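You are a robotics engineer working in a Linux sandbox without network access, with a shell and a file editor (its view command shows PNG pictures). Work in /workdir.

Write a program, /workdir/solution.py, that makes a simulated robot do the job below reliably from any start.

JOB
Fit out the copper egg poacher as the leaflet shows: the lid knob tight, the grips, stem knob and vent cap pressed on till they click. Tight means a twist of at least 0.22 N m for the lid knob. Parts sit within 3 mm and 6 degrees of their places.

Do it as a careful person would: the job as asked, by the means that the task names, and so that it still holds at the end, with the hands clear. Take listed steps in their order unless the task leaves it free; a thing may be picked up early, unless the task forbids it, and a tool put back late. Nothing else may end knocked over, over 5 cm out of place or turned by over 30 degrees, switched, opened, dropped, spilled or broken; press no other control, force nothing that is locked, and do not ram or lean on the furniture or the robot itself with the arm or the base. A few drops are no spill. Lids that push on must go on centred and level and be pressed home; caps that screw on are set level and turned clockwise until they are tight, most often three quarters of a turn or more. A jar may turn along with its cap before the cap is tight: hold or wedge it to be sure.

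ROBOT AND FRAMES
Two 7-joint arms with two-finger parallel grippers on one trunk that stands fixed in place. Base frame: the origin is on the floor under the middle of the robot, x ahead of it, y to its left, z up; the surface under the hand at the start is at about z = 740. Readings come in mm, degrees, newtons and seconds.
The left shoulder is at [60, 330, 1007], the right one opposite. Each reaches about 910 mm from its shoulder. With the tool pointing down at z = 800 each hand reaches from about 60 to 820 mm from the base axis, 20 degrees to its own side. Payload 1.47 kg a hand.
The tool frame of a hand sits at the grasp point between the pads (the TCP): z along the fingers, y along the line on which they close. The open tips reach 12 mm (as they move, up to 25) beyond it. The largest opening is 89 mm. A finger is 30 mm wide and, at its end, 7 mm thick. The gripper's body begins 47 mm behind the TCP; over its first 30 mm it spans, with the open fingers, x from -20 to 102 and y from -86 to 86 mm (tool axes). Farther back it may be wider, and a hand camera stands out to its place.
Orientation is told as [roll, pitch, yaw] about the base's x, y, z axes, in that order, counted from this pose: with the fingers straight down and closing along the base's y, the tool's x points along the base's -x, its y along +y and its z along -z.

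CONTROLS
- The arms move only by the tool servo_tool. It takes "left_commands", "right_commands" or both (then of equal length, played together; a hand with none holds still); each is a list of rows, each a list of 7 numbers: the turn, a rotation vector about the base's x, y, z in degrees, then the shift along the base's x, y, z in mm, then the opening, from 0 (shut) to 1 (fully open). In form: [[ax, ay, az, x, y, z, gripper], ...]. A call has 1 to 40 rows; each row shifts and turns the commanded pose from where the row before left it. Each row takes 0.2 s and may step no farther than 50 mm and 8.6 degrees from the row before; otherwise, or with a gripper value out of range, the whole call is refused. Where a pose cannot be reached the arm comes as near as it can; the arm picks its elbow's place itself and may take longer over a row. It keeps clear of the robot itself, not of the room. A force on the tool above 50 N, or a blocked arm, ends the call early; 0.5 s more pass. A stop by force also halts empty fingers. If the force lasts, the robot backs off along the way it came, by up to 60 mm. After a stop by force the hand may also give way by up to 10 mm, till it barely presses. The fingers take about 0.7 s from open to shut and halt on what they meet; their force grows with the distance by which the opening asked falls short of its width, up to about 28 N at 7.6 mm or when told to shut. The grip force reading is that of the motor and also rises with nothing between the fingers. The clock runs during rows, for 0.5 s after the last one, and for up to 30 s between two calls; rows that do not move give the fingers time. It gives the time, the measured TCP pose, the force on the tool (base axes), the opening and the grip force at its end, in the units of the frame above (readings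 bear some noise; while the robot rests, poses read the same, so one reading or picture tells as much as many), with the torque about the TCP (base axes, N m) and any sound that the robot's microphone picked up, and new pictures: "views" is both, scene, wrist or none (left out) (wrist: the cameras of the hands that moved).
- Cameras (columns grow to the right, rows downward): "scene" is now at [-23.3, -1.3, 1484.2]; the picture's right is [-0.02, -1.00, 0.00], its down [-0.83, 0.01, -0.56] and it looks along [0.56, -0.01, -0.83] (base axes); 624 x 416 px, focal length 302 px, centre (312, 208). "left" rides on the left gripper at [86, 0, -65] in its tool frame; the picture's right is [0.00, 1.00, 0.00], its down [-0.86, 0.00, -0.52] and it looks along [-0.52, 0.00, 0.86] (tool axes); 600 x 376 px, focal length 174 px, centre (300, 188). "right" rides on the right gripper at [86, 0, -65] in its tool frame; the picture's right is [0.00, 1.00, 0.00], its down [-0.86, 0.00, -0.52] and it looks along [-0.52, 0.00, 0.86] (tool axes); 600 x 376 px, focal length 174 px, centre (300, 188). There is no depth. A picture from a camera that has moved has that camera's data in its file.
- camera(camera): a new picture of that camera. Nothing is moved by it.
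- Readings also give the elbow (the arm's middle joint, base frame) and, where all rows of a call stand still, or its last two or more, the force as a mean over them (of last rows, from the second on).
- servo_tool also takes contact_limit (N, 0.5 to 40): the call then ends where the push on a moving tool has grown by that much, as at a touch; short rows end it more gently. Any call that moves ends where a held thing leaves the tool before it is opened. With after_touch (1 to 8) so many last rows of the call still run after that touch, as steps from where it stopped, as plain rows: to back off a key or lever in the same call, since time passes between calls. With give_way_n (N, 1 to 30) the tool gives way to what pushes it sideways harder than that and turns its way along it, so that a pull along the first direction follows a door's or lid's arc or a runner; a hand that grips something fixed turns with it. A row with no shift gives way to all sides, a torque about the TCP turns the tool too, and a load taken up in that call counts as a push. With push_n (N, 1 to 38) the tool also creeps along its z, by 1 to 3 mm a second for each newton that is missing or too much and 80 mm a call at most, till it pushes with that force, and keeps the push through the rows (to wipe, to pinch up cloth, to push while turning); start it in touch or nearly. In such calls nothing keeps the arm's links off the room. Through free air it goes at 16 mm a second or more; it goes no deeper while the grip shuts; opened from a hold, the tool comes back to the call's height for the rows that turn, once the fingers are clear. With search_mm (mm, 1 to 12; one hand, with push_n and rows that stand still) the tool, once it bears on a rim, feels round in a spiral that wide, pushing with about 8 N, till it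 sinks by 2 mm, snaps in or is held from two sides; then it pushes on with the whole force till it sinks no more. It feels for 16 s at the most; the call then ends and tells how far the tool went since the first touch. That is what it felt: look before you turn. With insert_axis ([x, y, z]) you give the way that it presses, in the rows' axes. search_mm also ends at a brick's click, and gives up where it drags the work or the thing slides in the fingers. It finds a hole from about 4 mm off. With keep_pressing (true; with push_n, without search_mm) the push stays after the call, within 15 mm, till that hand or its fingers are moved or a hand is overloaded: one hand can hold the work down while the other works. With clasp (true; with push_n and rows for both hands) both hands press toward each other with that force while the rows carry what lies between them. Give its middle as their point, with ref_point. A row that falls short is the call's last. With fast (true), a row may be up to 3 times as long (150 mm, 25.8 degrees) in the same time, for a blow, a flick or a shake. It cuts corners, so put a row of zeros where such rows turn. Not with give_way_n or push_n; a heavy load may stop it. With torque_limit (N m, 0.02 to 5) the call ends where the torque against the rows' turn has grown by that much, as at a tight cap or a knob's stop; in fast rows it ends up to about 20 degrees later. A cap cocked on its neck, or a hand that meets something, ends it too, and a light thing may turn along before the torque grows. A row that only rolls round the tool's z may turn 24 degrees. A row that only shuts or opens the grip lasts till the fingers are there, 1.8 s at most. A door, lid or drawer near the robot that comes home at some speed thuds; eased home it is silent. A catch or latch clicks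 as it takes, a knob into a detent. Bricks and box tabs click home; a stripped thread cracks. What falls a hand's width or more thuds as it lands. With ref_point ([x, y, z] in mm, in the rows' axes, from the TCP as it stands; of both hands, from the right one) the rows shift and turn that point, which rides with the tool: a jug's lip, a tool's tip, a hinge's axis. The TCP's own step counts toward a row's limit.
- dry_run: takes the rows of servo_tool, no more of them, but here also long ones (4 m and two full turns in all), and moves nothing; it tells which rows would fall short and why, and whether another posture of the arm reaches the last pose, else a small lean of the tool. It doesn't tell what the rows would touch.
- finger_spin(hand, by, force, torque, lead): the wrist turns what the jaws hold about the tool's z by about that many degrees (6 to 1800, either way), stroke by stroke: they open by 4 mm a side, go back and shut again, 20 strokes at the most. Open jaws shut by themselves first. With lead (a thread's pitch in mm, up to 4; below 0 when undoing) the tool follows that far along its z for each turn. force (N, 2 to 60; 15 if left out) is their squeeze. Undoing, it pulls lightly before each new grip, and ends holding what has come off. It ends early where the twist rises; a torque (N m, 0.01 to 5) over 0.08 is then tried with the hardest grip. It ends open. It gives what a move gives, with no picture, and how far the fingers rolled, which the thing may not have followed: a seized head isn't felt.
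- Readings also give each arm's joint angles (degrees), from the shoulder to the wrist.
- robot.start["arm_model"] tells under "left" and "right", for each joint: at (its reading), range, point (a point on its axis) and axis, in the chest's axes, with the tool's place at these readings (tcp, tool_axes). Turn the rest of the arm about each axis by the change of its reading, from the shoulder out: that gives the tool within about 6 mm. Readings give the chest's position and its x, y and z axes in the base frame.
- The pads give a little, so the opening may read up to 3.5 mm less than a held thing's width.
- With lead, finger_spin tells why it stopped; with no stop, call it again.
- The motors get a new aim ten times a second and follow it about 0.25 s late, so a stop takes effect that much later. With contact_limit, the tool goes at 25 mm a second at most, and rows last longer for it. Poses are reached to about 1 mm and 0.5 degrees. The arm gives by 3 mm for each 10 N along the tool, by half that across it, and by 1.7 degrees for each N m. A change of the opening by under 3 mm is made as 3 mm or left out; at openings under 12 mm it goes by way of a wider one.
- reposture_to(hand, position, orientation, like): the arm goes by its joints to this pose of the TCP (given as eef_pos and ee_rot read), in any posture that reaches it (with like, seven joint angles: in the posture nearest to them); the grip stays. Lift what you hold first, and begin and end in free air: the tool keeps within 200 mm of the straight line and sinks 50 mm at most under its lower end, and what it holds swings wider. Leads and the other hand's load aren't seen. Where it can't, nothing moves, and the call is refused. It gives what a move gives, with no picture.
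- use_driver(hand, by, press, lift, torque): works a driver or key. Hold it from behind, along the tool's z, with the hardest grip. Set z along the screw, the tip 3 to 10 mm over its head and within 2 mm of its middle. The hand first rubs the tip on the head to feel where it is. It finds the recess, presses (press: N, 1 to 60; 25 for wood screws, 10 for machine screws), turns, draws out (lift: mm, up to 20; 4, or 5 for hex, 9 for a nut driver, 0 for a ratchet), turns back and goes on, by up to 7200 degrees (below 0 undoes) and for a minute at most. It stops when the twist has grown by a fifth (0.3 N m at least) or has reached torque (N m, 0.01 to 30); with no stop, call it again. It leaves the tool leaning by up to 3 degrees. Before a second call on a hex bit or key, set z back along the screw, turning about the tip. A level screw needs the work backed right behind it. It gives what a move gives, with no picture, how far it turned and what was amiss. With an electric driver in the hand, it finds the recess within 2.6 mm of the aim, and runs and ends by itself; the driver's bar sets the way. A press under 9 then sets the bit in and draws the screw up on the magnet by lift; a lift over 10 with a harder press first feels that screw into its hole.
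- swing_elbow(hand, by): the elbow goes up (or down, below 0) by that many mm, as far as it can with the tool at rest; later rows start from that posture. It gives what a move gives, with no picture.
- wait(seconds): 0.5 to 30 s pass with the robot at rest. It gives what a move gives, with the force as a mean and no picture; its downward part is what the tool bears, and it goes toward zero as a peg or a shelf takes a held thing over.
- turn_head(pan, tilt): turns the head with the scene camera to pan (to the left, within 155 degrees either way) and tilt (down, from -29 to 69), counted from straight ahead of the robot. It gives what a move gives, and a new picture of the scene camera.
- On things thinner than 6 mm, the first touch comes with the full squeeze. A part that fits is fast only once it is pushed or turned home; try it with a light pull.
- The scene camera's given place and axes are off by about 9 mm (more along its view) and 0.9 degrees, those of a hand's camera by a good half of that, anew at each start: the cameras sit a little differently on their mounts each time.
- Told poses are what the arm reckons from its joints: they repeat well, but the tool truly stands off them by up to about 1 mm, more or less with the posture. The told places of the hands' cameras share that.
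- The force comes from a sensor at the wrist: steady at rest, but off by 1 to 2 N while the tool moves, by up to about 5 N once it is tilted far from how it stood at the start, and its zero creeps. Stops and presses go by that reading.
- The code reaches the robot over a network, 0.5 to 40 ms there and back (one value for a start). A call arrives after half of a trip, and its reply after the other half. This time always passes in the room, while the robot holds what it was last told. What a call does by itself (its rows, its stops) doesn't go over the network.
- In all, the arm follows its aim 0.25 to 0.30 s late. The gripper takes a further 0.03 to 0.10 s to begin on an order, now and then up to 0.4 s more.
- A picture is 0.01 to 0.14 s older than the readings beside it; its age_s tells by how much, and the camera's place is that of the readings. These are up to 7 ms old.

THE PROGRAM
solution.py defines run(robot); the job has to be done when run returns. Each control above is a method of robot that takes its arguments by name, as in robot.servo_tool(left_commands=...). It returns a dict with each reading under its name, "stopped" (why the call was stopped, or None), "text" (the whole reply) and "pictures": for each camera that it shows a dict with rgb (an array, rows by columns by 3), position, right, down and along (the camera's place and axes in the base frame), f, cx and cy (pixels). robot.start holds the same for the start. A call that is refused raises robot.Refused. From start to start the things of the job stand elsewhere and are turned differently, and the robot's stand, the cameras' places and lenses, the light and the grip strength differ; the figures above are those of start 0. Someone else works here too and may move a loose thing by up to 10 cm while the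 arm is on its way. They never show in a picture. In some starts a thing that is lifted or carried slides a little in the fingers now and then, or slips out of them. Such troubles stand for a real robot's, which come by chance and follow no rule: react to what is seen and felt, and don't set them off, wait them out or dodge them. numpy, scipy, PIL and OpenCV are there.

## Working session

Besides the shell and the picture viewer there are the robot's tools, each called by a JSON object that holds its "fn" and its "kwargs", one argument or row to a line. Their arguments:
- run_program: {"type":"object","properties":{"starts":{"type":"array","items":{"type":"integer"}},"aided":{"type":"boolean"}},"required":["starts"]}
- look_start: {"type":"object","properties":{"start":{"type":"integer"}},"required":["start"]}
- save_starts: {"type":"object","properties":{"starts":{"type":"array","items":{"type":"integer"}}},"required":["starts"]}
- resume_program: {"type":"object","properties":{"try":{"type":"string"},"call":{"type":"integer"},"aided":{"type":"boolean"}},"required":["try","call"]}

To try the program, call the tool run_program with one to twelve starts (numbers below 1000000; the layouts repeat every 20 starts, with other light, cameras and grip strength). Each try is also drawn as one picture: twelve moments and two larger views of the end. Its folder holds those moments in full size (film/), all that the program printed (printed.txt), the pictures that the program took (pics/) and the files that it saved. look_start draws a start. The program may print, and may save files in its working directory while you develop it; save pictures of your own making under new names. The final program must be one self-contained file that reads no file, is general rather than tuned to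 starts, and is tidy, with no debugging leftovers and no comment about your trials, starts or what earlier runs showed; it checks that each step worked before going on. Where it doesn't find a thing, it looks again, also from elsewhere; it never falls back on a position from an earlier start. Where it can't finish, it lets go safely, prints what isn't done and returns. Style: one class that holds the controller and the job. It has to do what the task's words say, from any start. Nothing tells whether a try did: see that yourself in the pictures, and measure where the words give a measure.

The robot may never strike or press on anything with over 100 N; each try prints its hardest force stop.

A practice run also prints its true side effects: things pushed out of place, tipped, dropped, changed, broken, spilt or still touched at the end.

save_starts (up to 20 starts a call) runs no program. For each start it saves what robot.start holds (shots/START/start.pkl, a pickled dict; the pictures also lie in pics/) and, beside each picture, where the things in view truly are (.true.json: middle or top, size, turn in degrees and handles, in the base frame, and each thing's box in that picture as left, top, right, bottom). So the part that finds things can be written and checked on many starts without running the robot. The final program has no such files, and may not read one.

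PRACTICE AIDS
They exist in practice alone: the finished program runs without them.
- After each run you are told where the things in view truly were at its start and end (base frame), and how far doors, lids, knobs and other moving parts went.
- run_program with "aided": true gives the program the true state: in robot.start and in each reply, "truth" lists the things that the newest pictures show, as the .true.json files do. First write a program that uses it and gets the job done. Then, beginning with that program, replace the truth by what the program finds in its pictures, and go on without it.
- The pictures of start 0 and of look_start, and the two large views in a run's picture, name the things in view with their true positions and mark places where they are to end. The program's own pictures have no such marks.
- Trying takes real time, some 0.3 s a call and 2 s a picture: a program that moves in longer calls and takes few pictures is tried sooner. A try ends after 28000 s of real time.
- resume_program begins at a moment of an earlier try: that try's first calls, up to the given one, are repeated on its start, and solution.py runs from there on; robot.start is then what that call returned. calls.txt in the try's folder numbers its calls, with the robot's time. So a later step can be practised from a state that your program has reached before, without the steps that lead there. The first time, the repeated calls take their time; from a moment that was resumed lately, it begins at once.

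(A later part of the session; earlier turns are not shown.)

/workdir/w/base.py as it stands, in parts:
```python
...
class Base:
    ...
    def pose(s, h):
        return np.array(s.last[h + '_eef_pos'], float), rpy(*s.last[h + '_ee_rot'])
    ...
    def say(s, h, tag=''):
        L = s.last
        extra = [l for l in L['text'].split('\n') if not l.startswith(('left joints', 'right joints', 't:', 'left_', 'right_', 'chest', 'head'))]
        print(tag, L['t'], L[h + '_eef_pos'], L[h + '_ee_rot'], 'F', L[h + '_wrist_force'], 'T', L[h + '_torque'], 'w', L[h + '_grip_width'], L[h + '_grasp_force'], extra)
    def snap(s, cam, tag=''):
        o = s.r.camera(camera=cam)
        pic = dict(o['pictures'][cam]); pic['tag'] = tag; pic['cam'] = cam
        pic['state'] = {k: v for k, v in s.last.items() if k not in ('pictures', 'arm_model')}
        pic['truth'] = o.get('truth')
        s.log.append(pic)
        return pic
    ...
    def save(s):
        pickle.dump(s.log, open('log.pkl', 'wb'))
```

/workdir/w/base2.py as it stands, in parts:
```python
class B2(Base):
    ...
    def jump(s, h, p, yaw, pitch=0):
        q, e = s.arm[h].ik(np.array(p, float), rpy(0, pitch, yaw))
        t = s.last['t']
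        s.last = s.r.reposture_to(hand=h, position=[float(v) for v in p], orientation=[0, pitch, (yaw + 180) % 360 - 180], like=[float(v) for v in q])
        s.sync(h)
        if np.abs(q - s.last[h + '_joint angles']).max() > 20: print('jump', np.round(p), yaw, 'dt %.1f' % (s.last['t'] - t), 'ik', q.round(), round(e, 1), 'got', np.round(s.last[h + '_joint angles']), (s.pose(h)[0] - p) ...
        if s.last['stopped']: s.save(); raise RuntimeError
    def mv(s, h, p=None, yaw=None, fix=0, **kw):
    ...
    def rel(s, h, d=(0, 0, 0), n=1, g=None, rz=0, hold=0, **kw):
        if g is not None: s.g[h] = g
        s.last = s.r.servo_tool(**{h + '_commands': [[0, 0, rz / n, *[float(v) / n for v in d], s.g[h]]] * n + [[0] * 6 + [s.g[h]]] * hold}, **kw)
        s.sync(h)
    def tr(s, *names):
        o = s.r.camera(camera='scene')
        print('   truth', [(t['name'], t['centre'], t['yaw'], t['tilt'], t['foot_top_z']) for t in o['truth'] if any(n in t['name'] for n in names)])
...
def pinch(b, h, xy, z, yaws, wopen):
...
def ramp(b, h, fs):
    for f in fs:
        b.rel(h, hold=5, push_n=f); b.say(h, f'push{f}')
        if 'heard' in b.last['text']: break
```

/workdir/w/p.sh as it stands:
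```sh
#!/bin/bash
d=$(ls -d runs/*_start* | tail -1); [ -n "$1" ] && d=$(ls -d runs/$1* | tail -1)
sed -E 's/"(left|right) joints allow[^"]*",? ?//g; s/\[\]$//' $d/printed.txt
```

View /workdir/w/a.png

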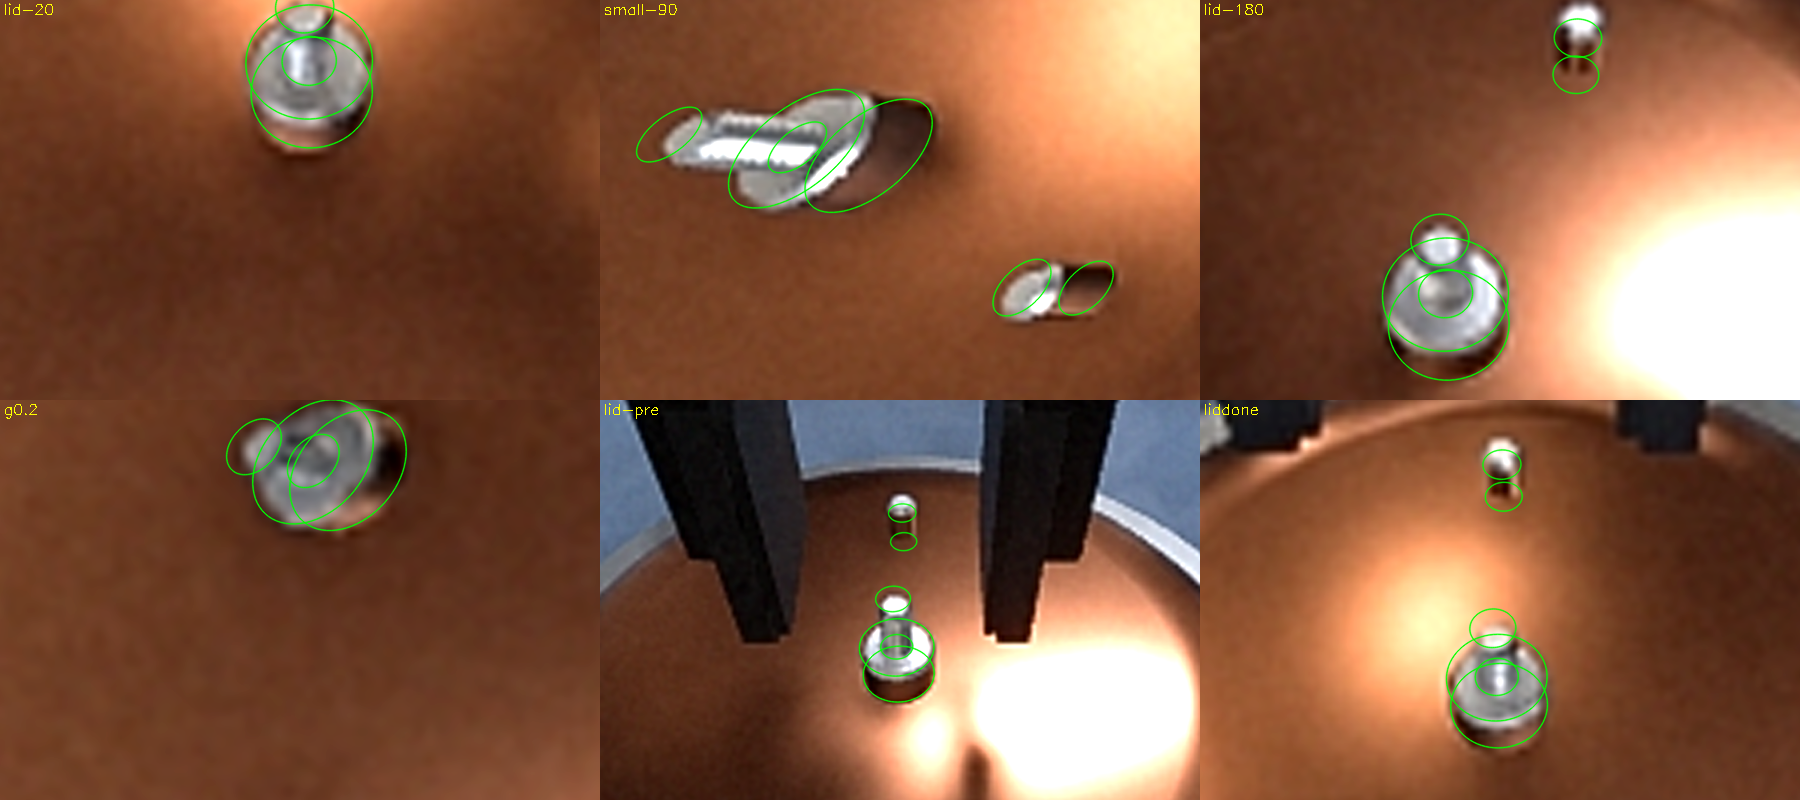

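```bash
cd /workdir && cat w/base.py w/kin.py w/base2.py > solution.py; cat >> solution.py <<'EOF'
def run(robot):
    print('arm_model' in robot.start)
    b = B2(robot)
    h = 'right'
    c = np.array([437.8, 89.5, 0])
    b.jump(h, (288.7, -149.9, 900), -90)
    pinch(b, h, (288.7, -149.9), 765.5, (-173, -83), 58); b.rel(h, (0, 0, 120), 4); b.snap(h, 'collar')
    b.jump(h, (*c[:2], 900), -83); b.snap(h, 'collarover')
    b.mv(h, (*c[:2], 864), -83, pitch=0, fix=2)
    ramp(b, h, (3, 3, 3, 5))
    b.rel(h, g=0.6); b.rel(h, (0, 0, 70), 3); b.tr('lid', 'collar'); b.snap(h, 'collardone')
    b.jump(h, (316.6, -377.3, 900), -90)
    pinch(b, h, (316.6, -377.3), 775, (-180, -90), 50); b.rel(h, (0, 0, 120), 4); b.snap(h, 'knob'); b.tr('lid')
    b.jump(h, (*c[:2], 910), -10); b.snap(h, 'knobover')
    b.mv(h, (*c[:2], 884), -10, pitch=0, fix=2)
    ramp(b, h, (3, 3, 3, 6)); b.tr('lid')
    for k in range(9):
        b.rel(h, rz=-30, n=3, hold=2, push_n=6, torque_limit=0.15); b.say(h, f'turn{k}'); b.tr('lid')
    b.save()
EOF
```

```text
(no output)
```

{"fn": "resume_program", "kwargs": {
  "try": "012_start4",
  "call": 156,
  "aided": true
}}

```text
start 4: the program ran to its end; ended at 275 s after 72 calls; force stops 0; side effects: pan knob is still touched; picture: runs/013_start4/film.png
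truly, at the start (base frame, mm): copper pan middle [438.0, 90.0, 773.0], turned -83.0 degrees; cup rack middle [504.0, 347.0, 752.0], turned 78.0 degrees; egg cup middle [260.0, 481.0, 761.0], turned -19.0 degrees; egg cup middle [250.0, 394.0, 761.0], turned -7.0 degrees; egg cup middle [305.0, 578.0, 761.0], turned 100.0 degrees; egg cup middle [354.0, 333.0, 761.0], turned 104.0 degrees; copper lid middle [468.0, -185.0, 762.0], turned 157.0 degrees; brass knob collar middle [289.0, -150.0, 744.0], turned -89.0 degrees; side grip middle [252.0, 257.0, 747.0], turned -164.0 degrees; side grip middle [272.0, 154.0, 747.0], turned 165.0 degrees; stem knob middle [321.0, 263.0, 747.0], turned 117.0 degrees; lid knob middle [317.0, -377.0, 753.0], turned 93.0 degrees; vent cap middle [224.0, -232.0, 747.0], turned 39.0 degrees; leaflet middle [727.0, 92.0, 873.0], turned -88.0 degrees
truly, at the end (base frame, mm): copper pan middle [438.0, 90.0, 773.0], turned -83.0 degrees; cup rack middle [438.0, 90.0, 794.0], turned 97.0 degrees; egg cup middle [475.0, 61.0, 782.0], turned -38.0 degrees; egg cup middle [467.0, 129.0, 782.0], turned 53.0 degrees; egg cup middle [407.0, 52.0, 782.0], turned -127.0 degrees; egg cup middle [400.0, 120.0, 782.0], turned 143.0 degrees; copper lid middle [439.0, 89.0, 822.0], turned -82.0 degrees; brass knob collar middle [438.0, 90.0, 828.0], turned -90.0 degrees; side grip middle [252.0, 257.0, 747.0], turned -164.0 degrees; side grip middle [272.0, 154.0, 747.0], turned 165.0 degrees; stem knob middle [438.0, 90.0, 805.0], turned 124.0 degrees; lid knob middle [439.0, 89.0, 849.0], turned -96.0 degrees; vent cap middle [224.0, -232.0, 747.0], turned 39.0 degrees; leaflet middle [727.0, 92.0, 873.0], turned -88.0 degrees
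-0.8, 2.7] T [0.03, -0.01, 0.01] w 33.5 28.2 []
push6 260.5 [438.3, 89.7, 871.5] [-0.2, -0.1, -10.4] F [-1.9, -2.1, 6.0] T [-0.01, 0.02, 0.01] w 33.5 27.9 []
   truth [('copper lid', [438.0, 89.0, 822.0], -82.0, 0, [800.0, 844.0]), ('lid knob', [439.0, 89.0, 850.0], 173.0, 0, [837.0, 863.0])]
turn0 262.1 [438.4, 89.8, 871.5] [-0.1, -0.1, -40.1] F [-1.9, -2.0, 5.8] T [-0.06, 0.01, 0.04] w 33.5 27.7 []
   truth [('copper lid', [439.0, 89.0, 822.0], -82.0, 0, [800.0, 844.0]), ('lid knob', [439.0, 89.0, 850.0], 144.0, 0, [837.0, 863.0])]
turn1 263.7 [438.6, 89.8, 871.4] [-0.1, -0.1, -70.0] F [-2.3, -1.7, 6.0] T [-0.05, -0.05, 0.04] w 33.5 27.5 []
   truth [('copper lid', [439.0, 89.0, 822.0], -82.0, 0, [800.0, 844.0]), ('lid knob', [439.0, 89.0, 850.0], 114.0, 0, [837.0, 863.0])]
turn2 265.4 [438.7, 89.8, 871.3] [-0.1, 0.0, -99.9] F [0.4, -0.7, 5.0] T [-0.05, 0.09, 0.04] w 33.5 27.8 []
   truth [('copper lid', [439.0, 89.0, 822.0], -82.0, 0, [800.0, 843.0]), ('lid knob', [439.0, 89.0, 850.0], 84.0, 0, [837.0, 863.0])]
turn3 267.0 [438.8, 89.7, 871.2] [-0.1, 0.1, -130.2] F [-1.0, -1.7, 6.7] T [-0.03, -0.02, 0.04] w 33.5 27.9 []
   truth [('copper lid', [439.0, 89.0, 822.0], -82.0, 0, [800.0, 843.0]), ('lid knob', [439.0, 89.0, 850.0], 54.0, 0, [837.0, 863.0])]
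turn4 268.6 [438.8, 89.5, 871.1] [-0.2, 0.0, -160.3] F [-1.0, -1.3, 6.5] T [-0.12, -0.02, 0.04] w 33.5 27.8 []
   truth [('copper lid', [439.0, 89.0, 822.0], -82.0, 0, [800.0, 843.0]), ('lid knob', [439.0, 89.0, 850.0], 23.0, 0, [836.0, 863.0])]
turn5 270.2 [438.7, 89.4, 871.0] [-0.2, 0.0, 170.1] F [-0.5, -0.3, 5.5] T [-0.09, 0.04, 0.03] w 33.5 28.1 []
   truth [('copper lid', [439.0, 89.0, 822.0], -82.0, 0, [800.0, 843.0]), ('lid knob', [439.0, 89.0, 850.0], -6.0, 0, [836.0, 863.0])]
turn6 271.8 [438.7, 89.3, 870.9] [-0.2, 0.0, 139.8] F [-0.5, -0.5, 5.1] T [-0.1, 0.05, 0.04] w 33.5 27.7 []
   truth [('copper lid', [439.0, 89.0, 822.0], -82.0, 0, [800.0, 843.0]), ('lid knob', [439.0, 89.0, 850.0], -36.0, 0, [836.0, 863.0])]
turn7 273.5 [438.6, 89.2, 870.8] [-0.2, -0.1, 109.9] F [-2.7, -2.3, 6.1] T [-0.03, 0.0, 0.05] w 33.5 27.8 []
   truth [('copper lid', [439.0, 89.0, 822.0], -82.0, 0, [800.0, 844.0]), ('lid knob', [439.0, 89.0, 850.0], -66.0, 0, [836.0, 863.0])]
turn8 275.1 [438.5, 89.3, 870.7] [-0.2, -0.1, 79.8] F [-2.1, -1.7, 6.1] T [-0.09, 0.06, 0.04] w 33.5 27.2 []
   truth [('copper lid', [439.0, 89.0, 822.0], -82.0, 0, [800.0, 844.0]), ('lid knob', [439.0, 89.0, 849.0], -96.0, 0, [836.0, 863.0])]
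```

```bash
cd /workdir && w/p.sh | sed "s/\.0\b//g; s/the force on the tool changed.*got//" | cut -c1-380 | head -24
```

```text
True
pinch 202.7 [288.6, -149.8, 765.7] [0.1, -0.3, -173] F [-0.5, -0.2, 0.2] T [0.03, -0.06, 0.01] w 41.7 27.9 
pinch 212.2 [288.7, -150.3, 765.3] [-0.1, 0, -82.9] F [-0.5, -0.1, 0.2] T [-0.01, -0.05, 0.01] w 41.7 27.9 
push3 218.5 [437.7, 89.6, 856.2] [-0.1, 0, -82.9] F [-0.2, -0.4, 0.1] T [0.04, -0.03, 0.01] w 41.7 27.8 
push3 220.2 [437.7, 89.3, 849.3] [-0.1, 0, -82.9] F [-0.1, -0.2, 0.1] T [0.04, -0.02, 0.01] w 41.7 28 
push3 222 [437.9, 89.6, 849.2] [0, 0, -82.9] F [-0.8, -0.9, 2.5] T [0.02, -0.03, 0.02] w 41.7 28 
push5 223.8 [438.1, 89.7, 849.2] [0, 0.1, -82.9] F [-1.5, -0.5, 5.4] T [-0.02, 0.01, 0.01] w 41.7 28.3 
   truth [('copper lid', [438, 90, 822], -82, 0, [800, 843]), ('brass knob collar', [438, 90, 828], -90, 0, [824, 833]), ('lid knob', [317, -377, 753], 93, 0, [740, 766])]
pinch 236.5 [316.1, -377.1, 774.9] [-0.4, -0.1, -179.9] F [-0.7, -0.4, 0.4] T [0.03, -0.09, 0.01] w 33.5 28.6 
pinch 248.1 [317.2, -377.2, 774.6] [0.1, 0.1, -90.2] F [-0.6, -0.1, 0.5] T [-0.01, -0.06, 0.02] w 33.5 28.1 
   truth [('copper lid', [438, 90, 822], -82, 0, [800, 843]), ('lid knob', [316, -377, 874], 93, 0, [860, 887])]
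push3 255.2 [437.9, 89.8, 874.6] [-0.2, 0, -10.3] F [-0.9, 0.2, 0] T [0.04, -0.05, 0.01] w 33.5 27.6 
push3 256.9 [438.3, 89.6, 871.6] [-0.2, -0.1, -10.4] F [-0.8, -0.9, 2.6] T [0.04, 0, 0.01] w 33.5 27.8 
push3 258.7 [438.3, 89.6, 871.6] [-0.2, -0.1, -10.4] F [-0.7, -0.8, 2.7] T [0.03, -0.01, 0.01] w 33.5 28.2 
push6 260.5 [438.3, 89.7, 871.5] [-0.2, -0.1, -10.4] F [-1.9, -2.1, 6] T [-0.01, 0.02, 0.01] w 33.5 27.9 
   truth [('copper lid', [438, 89, 822], -82, 0, [800, 844]), ('lid knob', [439, 89, 850], 173, 0, [837, 863])]
turn0 262.1 [438.4, 89.8, 871.5] [-0.1, -0.1, -40.1] F [-1.9, -2, 5.8] T [-0.06, 0.01, 0.04] w 33.5 27.7 
   truth [('copper lid', [439, 89, 822], -82, 0, [800, 844]), ('lid knob', [439, 89, 850], 144, 0, [837, 863])]
turn1 263.7 [438.6, 89.8, 871.4] [-0.1, -0.1, -70] F [-2.3, -1.7, 6] T [-0.05, -0.05, 0.04] w 33.5 27.5 
   truth [('copper lid', [439, 89, 822], -82, 0, [800, 844]), ('lid knob', [439, 89, 850], 114, 0, [837, 863])]
turn2 265.4 [438.7, 89.8, 871.3] [-0.1, 0, -99.9] F [0.4, -0.7, 5] T [-0.05, 0.09, 0.04] w 33.5 27.8 
   truth [('copper lid', [439, 89, 822], -82, 0, [800, 843]), ('lid knob', [439, 89, 850], 84, 0, [837, 863])]
turn3 267 [438.8, 89.7, 871.2] [-0.1, 0.1, -130.2] F [-1, -1.7, 6.7] T [-0.03, -0.02, 0.04] w 33.5 27.9 
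   truth [('copper lid', [439, 89, 822], -82, 0, [800, 843]), ('lid knob', [439, 89, 850], 54, 0, [837, 863])]
```

```bash
cd /workdir && tail -3 runs/013_start4/calls.txt; cat w/base.py w/kin.py w/base2.py > solution.py; cat >> solution.py <<'EOF'
def run(robot):
    b = B2(robot)
    h = 'right'
    done = False
    for s in range(5):
        b.rel(h, g=46 / 88.8); p = b.pose(h)[0]
        b.rel(h, rz=270, n=14, hold=1); b.say(h, 'back'); print(b.last[h + '_joint angles'])
        b.rel(h, g=0); b.say(h, 'shut')
        b.rel(h, rz=-270, n=18, push_n=10, torque_limit=0.08); b.say(h, f'turn{s}'); b.tr('lid')
        if b.last['stopped']: break
    b.rel(h, g=46 / 88.8)
    b.jump(h, b.pose(h)[0], -30); b.rel(h, g=0); b.say(h, 'shut')
    for k in range(14):
        b.rel(h, rz=-5, n=2, hold=2, push_n=10); b.say(h, f'fine{k}'); b.tr('lid')
    b.save()
EOF
```

```text
226 273.5 s camera
227 275.1 s servo_tool
228 275.1 s camera
```

{"fn": "resume_program", "kwargs": {
  "try": "013_start4",
  "call": 227,
  "aided": true
}}

```text
start 4: the program ran to its end; ended at 338 s after 46 calls; force stops 0; side effects: pan guard is still touched; pan knob is still touched; picture: runs/014_start4/film.png
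truly, at the start (base frame, mm): copper pan middle [438.0, 90.0, 773.0], turned -83.0 degrees; cup rack middle [504.0, 347.0, 752.0], turned 78.0 degrees; egg cup middle [260.0, 481.0, 761.0], turned -19.0 degrees; egg cup middle [250.0, 394.0, 761.0], turned -7.0 degrees; egg cup middle [305.0, 578.0, 761.0], turned 100.0 degrees; egg cup middle [354.0, 333.0, 761.0], turned 104.0 degrees; copper lid middle [468.0, -185.0, 762.0], turned 157.0 degrees; brass knob collar middle [289.0, -150.0, 744.0], turned -89.0 degrees; side grip middle [252.0, 257.0, 747.0], turned -164.0 degrees; side grip middle [272.0, 154.0, 747.0], turned 165.0 degrees; stem knob middle [321.0, 263.0, 747.0], turned 117.0 degrees; lid knob middle [317.0, -377.0, 753.0], turned 93.0 degrees; vent cap middle [224.0, -232.0, 747.0], turned 39.0 degrees; leaflet middle [727.0, 92.0, 873.0], turned -88.0 degrees
truly, at the end (base frame, mm): copper pan middle [439.0, 90.0, 773.0], turned -83.0 degrees; copper lid middle [440.0, 92.0, 822.0], turned -83.0 degrees; brass knob collar middle [441.0, 92.0, 828.0], turned -168.0 degrees; side grip middle [252.0, 257.0, 747.0], turned -164.0 degrees; side grip middle [272.0, 154.0, 747.0], turned 165.0 degrees; lid knob middle [440.0, 92.0, 847.0], turned -160.0 degrees; vent cap middle [224.0, -232.0, 747.0], turned 39.0 degrees; leaflet middle [727.0, 92.0, 873.0], turned -88.0 degrees
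 9.6] T [-0.17, 0.05, 0.05] w 33.1 27.7 []
   truth [('copper lid', [440.0, 91.0, 822.0], -83.0, 0, [800.0, 843.0]), ('lid knob', [440.0, 91.0, 847.0], -101.0, 0, [834.0, 861.0])]
fine2 322.1 [440.6, 90.3, 857.6] [0.1, -0.1, -44.9] F [-2.1, -3.4, 9.9] T [-0.11, 0.11, 0.05] w 33.1 27.8 []
   truth [('copper lid', [440.0, 91.0, 822.0], -83.0, 0, [800.0, 843.0]), ('lid knob', [440.0, 91.0, 847.0], -106.0, 0, [834.0, 861.0])]
fine3 323.5 [440.5, 90.3, 857.6] [0.1, 0.0, -49.8] F [-2.5, -3.2, 9.8] T [-0.08, 0.11, 0.06] w 33.1 27.9 []
   truth [('copper lid', [440.0, 91.0, 822.0], -83.0, 0, [800.0, 843.0]), ('lid knob', [440.0, 91.0, 847.0], -111.0, 0, [834.0, 861.0])]
fine4 324.9 [440.5, 90.3, 857.6] [0.1, 0.0, -55.0] F [-4.1, -4.2, 10.3] T [-0.13, 0.1, 0.06] w 33.1 27.8 []
   truth [('copper lid', [440.0, 91.0, 822.0], -83.0, 0, [800.0, 844.0])]
fine5 326.3 [440.4, 90.3, 857.6] [0.1, 0.0, -60.0] F [-3.3, -3.5, 8.7] T [-0.09, 0.07, 0.07] w 33.1 27.7 []
   truth [('copper lid', [440.0, 91.0, 822.0], -83.0, 0, [800.0, 844.0])]
fine6 327.8 [440.4, 90.3, 857.6] [0.1, 0.0, -64.9] F [-4.6, -4.4, 10.8] T [-0.12, -0.01, 0.04] w 33.1 27.7 []
   truth [('copper lid', [440.0, 91.0, 822.0], -83.0, 0, [800.0, 844.0])]
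fine7 329.2 [440.3, 90.3, 857.6] [0.1, 0.1, -69.7] F [-3.8, -3.3, 9.1] T [-0.14, 0.01, 0.07] w 33.1 27.7 []
   truth [('copper lid', [440.0, 91.0, 822.0], -83.0, 0, [800.0, 844.0])]
fine8 330.6 [440.3, 90.3, 857.6] [0.1, 0.1, -75.0] F [-4.3, -4.2, 10.8] T [-0.12, 0.07, 0.07] w 33.1 28.0 []
   truth [('copper lid', [440.0, 91.0, 822.0], -83.0, 0, [800.0, 844.0])]
fine9 332.0 [440.2, 90.3, 857.6] [0.1, 0.1, -79.8] F [-3.7, -3.6, 9.0] T [-0.08, 0.04, 0.05] w 33.1 27.5 []
   truth [('copper lid', [440.0, 91.0, 822.0], -83.0, 0, [800.0, 844.0])]
fine10 333.5 [440.2, 90.2, 857.8] [0.1, 0.2, -84.7] F [-4.8, -4.3, 10.8] T [-0.13, 0.0, 0.07] w 33.1 27.5 []
   truth [('copper lid', [440.0, 91.0, 822.0], -83.0, 0, [800.0, 844.0])]
fine11 334.9 [440.2, 90.5, 857.8] [0.1, 0.3, -90.0] F [-4.1, -4.0, 10.5] T [-0.1, 0.07, 0.04] w 33.1 28.1 []
   truth [('copper lid', [440.0, 92.0, 822.0], -83.0, 0, [800.0, 844.0])]
fine12 336.3 [440.1, 90.6, 857.8] [0.1, 0.3, -94.7] F [-4.2, -2.7, 10.3] T [-0.09, 0.06, 0.06] w 33.1 27.5 []
   truth [('copper lid', [440.0, 92.0, 822.0], -83.0, 0, [800.0, 844.0])]
fine13 337.7 [440.1, 90.6, 857.8] [0.1, 0.4, -99.8] F [-4.3, -2.6, 10.1] T [-0.09, 0.08, 0.04] w 33.1 27.8 []
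   truth [('copper lid', [440.0, 92.0, 822.0], -83.0, 0, [800.0, 844.0])]
```

```bash
cd /workdir && w/p.sh | sed "s/\.0\b//g; s/the force on the tool changed.*got//" | cut -c1-280 | head -38
```

```text
back 280.1 [437.5, 89.9, 868.4] [-0.4, 0, -10.3] F [-0.4, -0.5, 0.2] T [0.05, -0.06, 0.01] w 46.4 0 
[39.2, 24.3, 10.2, 101.9, -5.4, 54.6, -118.1]
shut 281.6 [437.6, 89.9, 868.4] [-0.3, 0, -10.3] F [-0.8, -0.8, 2.6] T [0.03, -0.04, 0] w 33.5 28 
turn0 287.8 [438.4, 89.5, 867.8] [-0.4, -0.2, 79.7] F [-2.5, -2.9, 10.6] T [-0.13, 0.08, 0.06] w 33.5 28 
   truth [('copper lid', [439, 90, 822], -82, 0, [800, 843])]
back 292.8 [437.6, 89.2, 862.4] [-0.3, -0.3, -10] F [-0.7, -0.3, 0.1] T [0.04, -0.1, 0.01] w 46 0 
[32.7, 25.2, 17.7, 102.5, -9.7, 53.8, -115.5]
shut 294.3 [438, 89.9, 862.4] [-0.3, -0.3, -10] F [-0.4, 0, 0.4] T [-0.01, -0.07, 0] w 33.5 27.9 
turn1 300.9 [439, 89.7, 861.5] [-0.4, -0.3, 79.7] F [-2.8, -3.1, 9.4] T [-0.09, 0.09, 0.04] w 33.5 27.5 
   truth [('copper lid', [440, 90, 822], -82, 0, [800, 843])]
back 305.9 [437.9, 89.4, 855.2] [-0.1, -0.3, -10] F [-1, -0.1, 0] T [0, -0.11, 0.02] w 46 0.1 
[28.3, 26.5, 22.7, 102.9, -12.8, 53.1, -113.5]
shut 307.7 [438, 90.6, 858.2] [0, -0.4, -10.2] F [-2.3, -1.4, 4.8] T [0.19, -0.08, 0.03] w 33.5 26.1 
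turn2 311.5 [440.2, 90, 857.8] [-0.1, 0.2, 175.2] F [-1, -0.7, 1.9] T [0.07, -0.08, 0.01] w 33.5 26.7 ['stopped in row 13 (right hand): the torque grew by the amount asked; the commanded pose is now the measured one']
   truth [('copper lid', [439, 90, 822], -82, 0, [800, 843]), ('lid knob', [439, 90, 847], -91, 0, [834, 861])]
shut 317.9 [440.3, 89.9, 857.7] [0.1, 0, -29.9] F [-0.5, -0.2, 0.4] T [0.01, -0.06, 0.02] w 33.1 27.7 
fine0 319.2 [440.7, 90.5, 857.6] [0.1, 0, -34.7] F [-3.9, -3.9, 11.9] T [-0.16, 0.08, 0.05] w 33.1 28 
   truth [('copper lid', [440, 91, 822], -83, 0, [800, 844]), ('lid knob', [440, 91, 847], -96, 0, [834, 861])]
fine1 320.7 [440.6, 90.4, 857.6] [0.1, 0, -39.9] F [-2.3, -3, 9.6] T [-0.17, 0.05, 0.05] w 33.1 27.7 
   truth [('copper lid', [440, 91, 822], -83, 0, [800, 843]), ('lid knob', [440, 91, 847], -101, 0, [834, 861])]
fine2 322.1 [440.6, 90.3, 857.6] [0.1, -0.1, -44.9] F [-2.1, -3.4, 9.9] T [-0.11, 0.11, 0.05] w 33.1 27.8 
   truth [('copper lid', [440, 91, 822], -83, 0, [800, 843]), ('lid knob', [440, 91, 847], -106, 0, [834, 861])]
fine3 323.5 [440.5, 90.3, 857.6] [0.1, 0, -49.8] F [-2.5, -3.2, 9.8] T [-0.08, 0.11, 0.06] w 33.1 27.9 
   truth [('copper lid', [440, 91, 822], -83, 0, [800, 843]), ('lid knob', [440, 91, 847], -111, 0, [834, 861])]
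fine4 324.9 [440.5, 90.3, 857.6] [0.1, 0, -55] F [-4.1, -4.2, 10.3] T [-0.13, 0.1, 0.06] w 33.1 27.8 
   truth [('copper lid', [440, 91, 822], -83, 0, [800, 844])]
fine5 326.3 [440.4, 90.3, 857.6] [0.1, 0, -60] F [-3.3, -3.5, 8.7] T [-0.09, 0.07, 0.07] w 33.1 27.7 
   truth [('copper lid', [440, 91, 822], -83, 0, [800, 844])]
fine6 327.8 [440.4, 90.3, 857.6] [0.1, 0, -64.9] F [-4.6, -4.4, 10.8] T [-0.12, -0.01, 0.04] w 33.1 27.7 
   truth [('copper lid', [440, 91, 822], -83, 0, [800, 844])]
fine7 329.2 [440.3, 90.3, 857.6] [0.1, 0.1, -69.7] F [-3.8, -3.3, 9.1] T [-0.14, 0.01, 0.07] w 33.1 27.7 
   truth [('copper lid', [440, 91, 822], -83, 0, [800, 844])]
fine8 330.6 [440.3, 90.3, 857.6] [0.1, 0.1, -75] F [-4.3, -4.2, 10.8] T [-0.12, 0.07, 0.07] w 33.1 28 
   truth [('copper lid', [440, 91, 822], -83, 0, [800, 844])]
fine9 332 [440.2, 90.3, 857.6] [0.1, 0.1, -79.8] F [-3.7, -3.6, 9] T [-0.08, 0.04, 0.05] w 33.1 27.5 
   truth [('copper lid', [440, 91, 822], -83, 0, [800, 844])]
fine10 333.5 [440.2, 90.2, 857.8] [0.1, 0.2, -84.7] F [-4.8, -4.3, 10.8] T [-0.13, 0, 0.07] w 33.1 27.5 
   truth [('copper lid', [440, 91, 822], -83, 0, [800, 844])]
```

```bash
cd /workdir; cat w/base.py w/kin.py w/base2.py > solution.py; cat >> solution.py <<'EOF'
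def run(robot):
    b = B2(robot)
    h = 'right'
    def short(tag):
        L = b.last; print(tag, L[h + '_eef_pos'], L[h + '_ee_rot'][2], L[h + '_wrist_force'], L[h + '_torque'], (L['stopped'] or '')[:60], 'heard' in L['text'])
    for s in range(5):
        p = b.pose(h)[0]
        b.rel(h, (0, 0, 3), g=46 / 88.8)
        b.jump(h, p, -10)
        b.rel(h, g=0); short('shut')
        b.rel(h, rz=-300, n=25, push_n=10, torque_limit=0.08); short(f'turn{s}'); b.tr('lid')
        if b.last['stopped']: break
    p = b.pose(h)[0]
    b.rel(h, (0, 0, 3), g=46 / 88.8)
    b.jump(h, p, -30); b.rel(h, g=0); short('shut')
    for k in range(12):
        b.rel(h, rz=-4, n=2, hold=2, push_n=15); short(f'fine{k}')
        if k % 3 == 2: b.tr('copper')
    b.save()
EOF
```

```text
(no output)
```

{"fn": "resume_program", "kwargs": {
  "try": "013_start4",
  "call": 227,
  "aided": true
}}

```text
start 4: the program ran to its end; ended at 368 s after 39 calls; force stops 0; side effects: pan knob is still touched; picture: runs/015_start4/film.png
truly, at the start (base frame, mm): copper pan middle [438.0, 90.0, 773.0], turned -83.0 degrees; cup rack middle [504.0, 347.0, 752.0], turned 78.0 degrees; egg cup middle [260.0, 481.0, 761.0], turned -19.0 degrees; egg cup middle [250.0, 394.0, 761.0], turned -7.0 degrees; egg cup middle [305.0, 578.0, 761.0], turned 100.0 degrees; egg cup middle [354.0, 333.0, 761.0], turned 104.0 degrees; copper lid middle [468.0, -185.0, 762.0], turned 157.0 degrees; brass knob collar middle [289.0, -150.0, 744.0], turned -89.0 degrees; side grip middle [252.0, 257.0, 747.0], turned -164.0 degrees; side grip middle [272.0, 154.0, 747.0], turned 165.0 degrees; stem knob middle [321.0, 263.0, 747.0], turned 117.0 degrees; lid knob middle [317.0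, -377.0, 753.0], turned 93.0 degrees; vent cap middle [224.0, -232.0, 747.0], turned 39.0 degrees; leaflet middle [727.0, 92.0, 873.0], turned -88.0 degrees
truly, at the end (base frame, mm): copper pan middle [440.0, 94.0, 773.0], turned -85.0 degrees; copper lid middle [441.0, 96.0, 822.0], turned -85.0 degrees; brass knob collar middle [441.0, 96.0, 828.0], turned -69.0 degrees; side grip middle [252.0, 257.0, 747.0], turned -164.0 degrees; side grip middle [272.0, 154.0, 747.0], turned 165.0 degrees; lid knob middle [441.0, 96.0, 846.0], turned 145.0 degrees; vent cap middle [224.0, -232.0, 747.0], turned 39.0 degrees; leaflet middle [727.0, 92.0, 873.0], turned -88.0 degrees
5, 90.7, 870.1] -10.2 [-1.0, -0.1, 0.2] [-0.04, -0.1, 0.01]  False
turn1 [439.8, 91.5, 869.4] 50.2 [-3.2, -2.3, 9.6] [-0.09, -0.2, 0.03]  False
   truth [('copper lid', [440.0, 91.0, 822.0], -83.0, 0, [800.0, 844.0]), ('lid knob', [440.0, 91.0, 848.0], 24.0, 0, [835.0, 861.0])]
shut [439.9, 91.2, 869.9] -10.0 [-0.7, -0.3, 0.3] [0.0, -0.07, 0.01]  False
turn2 [439.9, 91.9, 868.7] 50.2 [-4.1, -3.6, 9.1] [-0.16, 0.05, 0.05]  False
   truth [('copper lid', [440.0, 91.0, 822.0], -83.0, 0, [800.0, 844.0]), ('lid knob', [440.0, 91.0, 847.0], 84.0, 0, [834.0, 860.0])]
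shut [440.5, 92.0, 868.3] -10.1 [-0.2, -0.5, 0.3] [-0.02, -0.01, -0.01]  False
turn3 [440.0, 93.0, 867.7] 88.5 [-0.8, -1.1, 0.9] [0.03, -0.03, -0.06] stopped in row 23 (right hand): the torque grew by the amoun False
   truth [('copper lid', [440.0, 92.0, 822.0], -82.0, 0, [800.0, 844.0]), ('lid knob', [440.0, 92.0, 846.0], -177.0, 0, [833.0, 859.0])]
shut [439.8, 92.6, 867.9] -30.1 [-0.5, -0.2, 0.2] [-0.01, -0.05, 0.0]  False
fine0 [439.9, 92.7, 867.9] -33.9 [-6.4, -6.9, 16.8] [-0.26, 0.12, 0.08]  False
fine1 [440.0, 92.8, 867.9] -37.8 [-5.9, -6.4, 14.9] [-0.22, 0.08, 0.09]  False
fine2 [440.1, 92.9, 867.8] -41.8 [-5.6, -6.5, 15.2] [-0.2, 0.14, 0.11]  False
   truth [('copper pan', [439.0, 91.0, 773.0], -83.0, 0, [740.0, 806.0]), ('copper lid', [440.0, 93.0, 822.0], -82.0, 0, [800.0, 844.0])]
fine3 [440.1, 93.0, 867.8] -45.6 [-5.7, -6.2, 15.2] [-0.21, 0.12, 0.12]  False
fine4 [440.2, 93.2, 867.8] -49.6 [-5.4, -6.5, 14.8] [-0.16, 0.15, 0.21]  False
fine5 [440.2, 93.8, 868.0] -53.5 [-5.4, -5.7, 15.0] [-0.2, 0.11, 0.23]  False
   truth [('copper pan', [439.0, 92.0, 773.0], -83.0, 0, [740.0, 806.0]), ('copper lid', [441.0, 93.0, 822.0], -83.0, 0, [800.0, 844.0])]
fine6 [440.2, 94.2, 867.9] -57.4 [-3.4, -3.9, 13.7] [-0.22, 0.09, 0.33]  False
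fine7 [440.4, 94.7, 867.8] -61.4 [-4.0, -4.5, 14.8] [-0.18, 0.04, 0.35]  False
fine8 [440.4, 94.9, 867.5] -65.0 [-4.2, -3.4, 14.2] [-0.02, -0.06, 0.39]  False
   truth [('copper pan', [439.0, 93.0, 773.0], -84.0, 0, [740.0, 806.0]), ('copper lid', [441.0, 94.0, 822.0], -84.0, 0, [800.0, 844.0])]
fine9 [440.6, 95.4, 867.2] -69.1 [-4.6, -3.4, 15.9] [-0.13, 0.24, 0.32]  False
fine10 [440.8, 95.9, 867.0] -73.0 [-4.3, -2.3, 15.7] [-0.21, 0.07, 0.43]  False
fine11 [440.9, 96.0, 866.2] -77.0 [-4.3, -3.0, 15.3] [-0.02, -0.01, 0.42]  False
   truth [('copper pan', [440.0, 94.0, 773.0], -85.0, 0, [740.0, 806.0]), ('copper lid', [441.0, 96.0, 822.0], -85.0, 0, [800.0, 844.0])]
```

```bash
cd /workdir && w/p.sh | sed "s/\.0\b//g" | cut -c1-200 | head -16
```

```text
shut [438.6, 89.5, 871.3] -9.8 [-0.4, -0.4, 0.3] [0.04, -0.04, 0]  False
turn0 [439.5, 90.7, 870.1] 49.9 [-1.4, -1.2, 10.6] [-0.1, 0, 0.04]  False
   truth [('copper lid', [440, 91, 822], -82, 0, [800, 843]), ('lid knob', [440, 91, 849], -36, 0, [835, 862])]
shut [439.5, 90.7, 870.1] -10.2 [-1, -0.1, 0.2] [-0.04, -0.1, 0.01]  False
turn1 [439.8, 91.5, 869.4] 50.2 [-3.2, -2.3, 9.6] [-0.09, -0.2, 0.03]  False
   truth [('copper lid', [440, 91, 822], -83, 0, [800, 844]), ('lid knob', [440, 91, 848], 24, 0, [835, 861])]
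shut [439.9, 91.2, 869.9] -10 [-0.7, -0.3, 0.3] [0, -0.07, 0.01]  False
turn2 [439.9, 91.9, 868.7] 50.2 [-4.1, -3.6, 9.1] [-0.16, 0.05, 0.05]  False
   truth [('copper lid', [440, 91, 822], -83, 0, [800, 844]), ('lid knob', [440, 91, 847], 84, 0, [834, 860])]
shut [440.5, 92, 868.3] -10.1 [-0.2, -0.5, 0.3] [-0.02, -0.01, -0.01]  False
turn3 [440, 93, 867.7] 88.5 [-0.8, -1.1, 0.9] [0.03, -0.03, -0.06] stopped in row 23 (right hand): the torque grew by the amoun False
   truth [('copper lid', [440, 92, 822], -82, 0, [800, 844]), ('lid knob', [440, 92, 846], -177, 0, [833, 859])]
shut [439.8, 92.6, 867.9] -30.1 [-0.5, -0.2, 0.2] [-0.01, -0.05, 0]  False
fine0 [439.9, 92.7, 867.9] -33.9 [-6.4, -6.9, 16.8] [-0.26, 0.12, 0.08]  False
fine1 [440, 92.8, 867.9] -37.8 [-5.9, -6.4, 14.9] [-0.22, 0.08, 0.09]  False
fine2 [440.1, 92.9, 867.8] -41.8 [-5.6, -6.5, 15.2] [-0.2, 0.14, 0.11]  False
```

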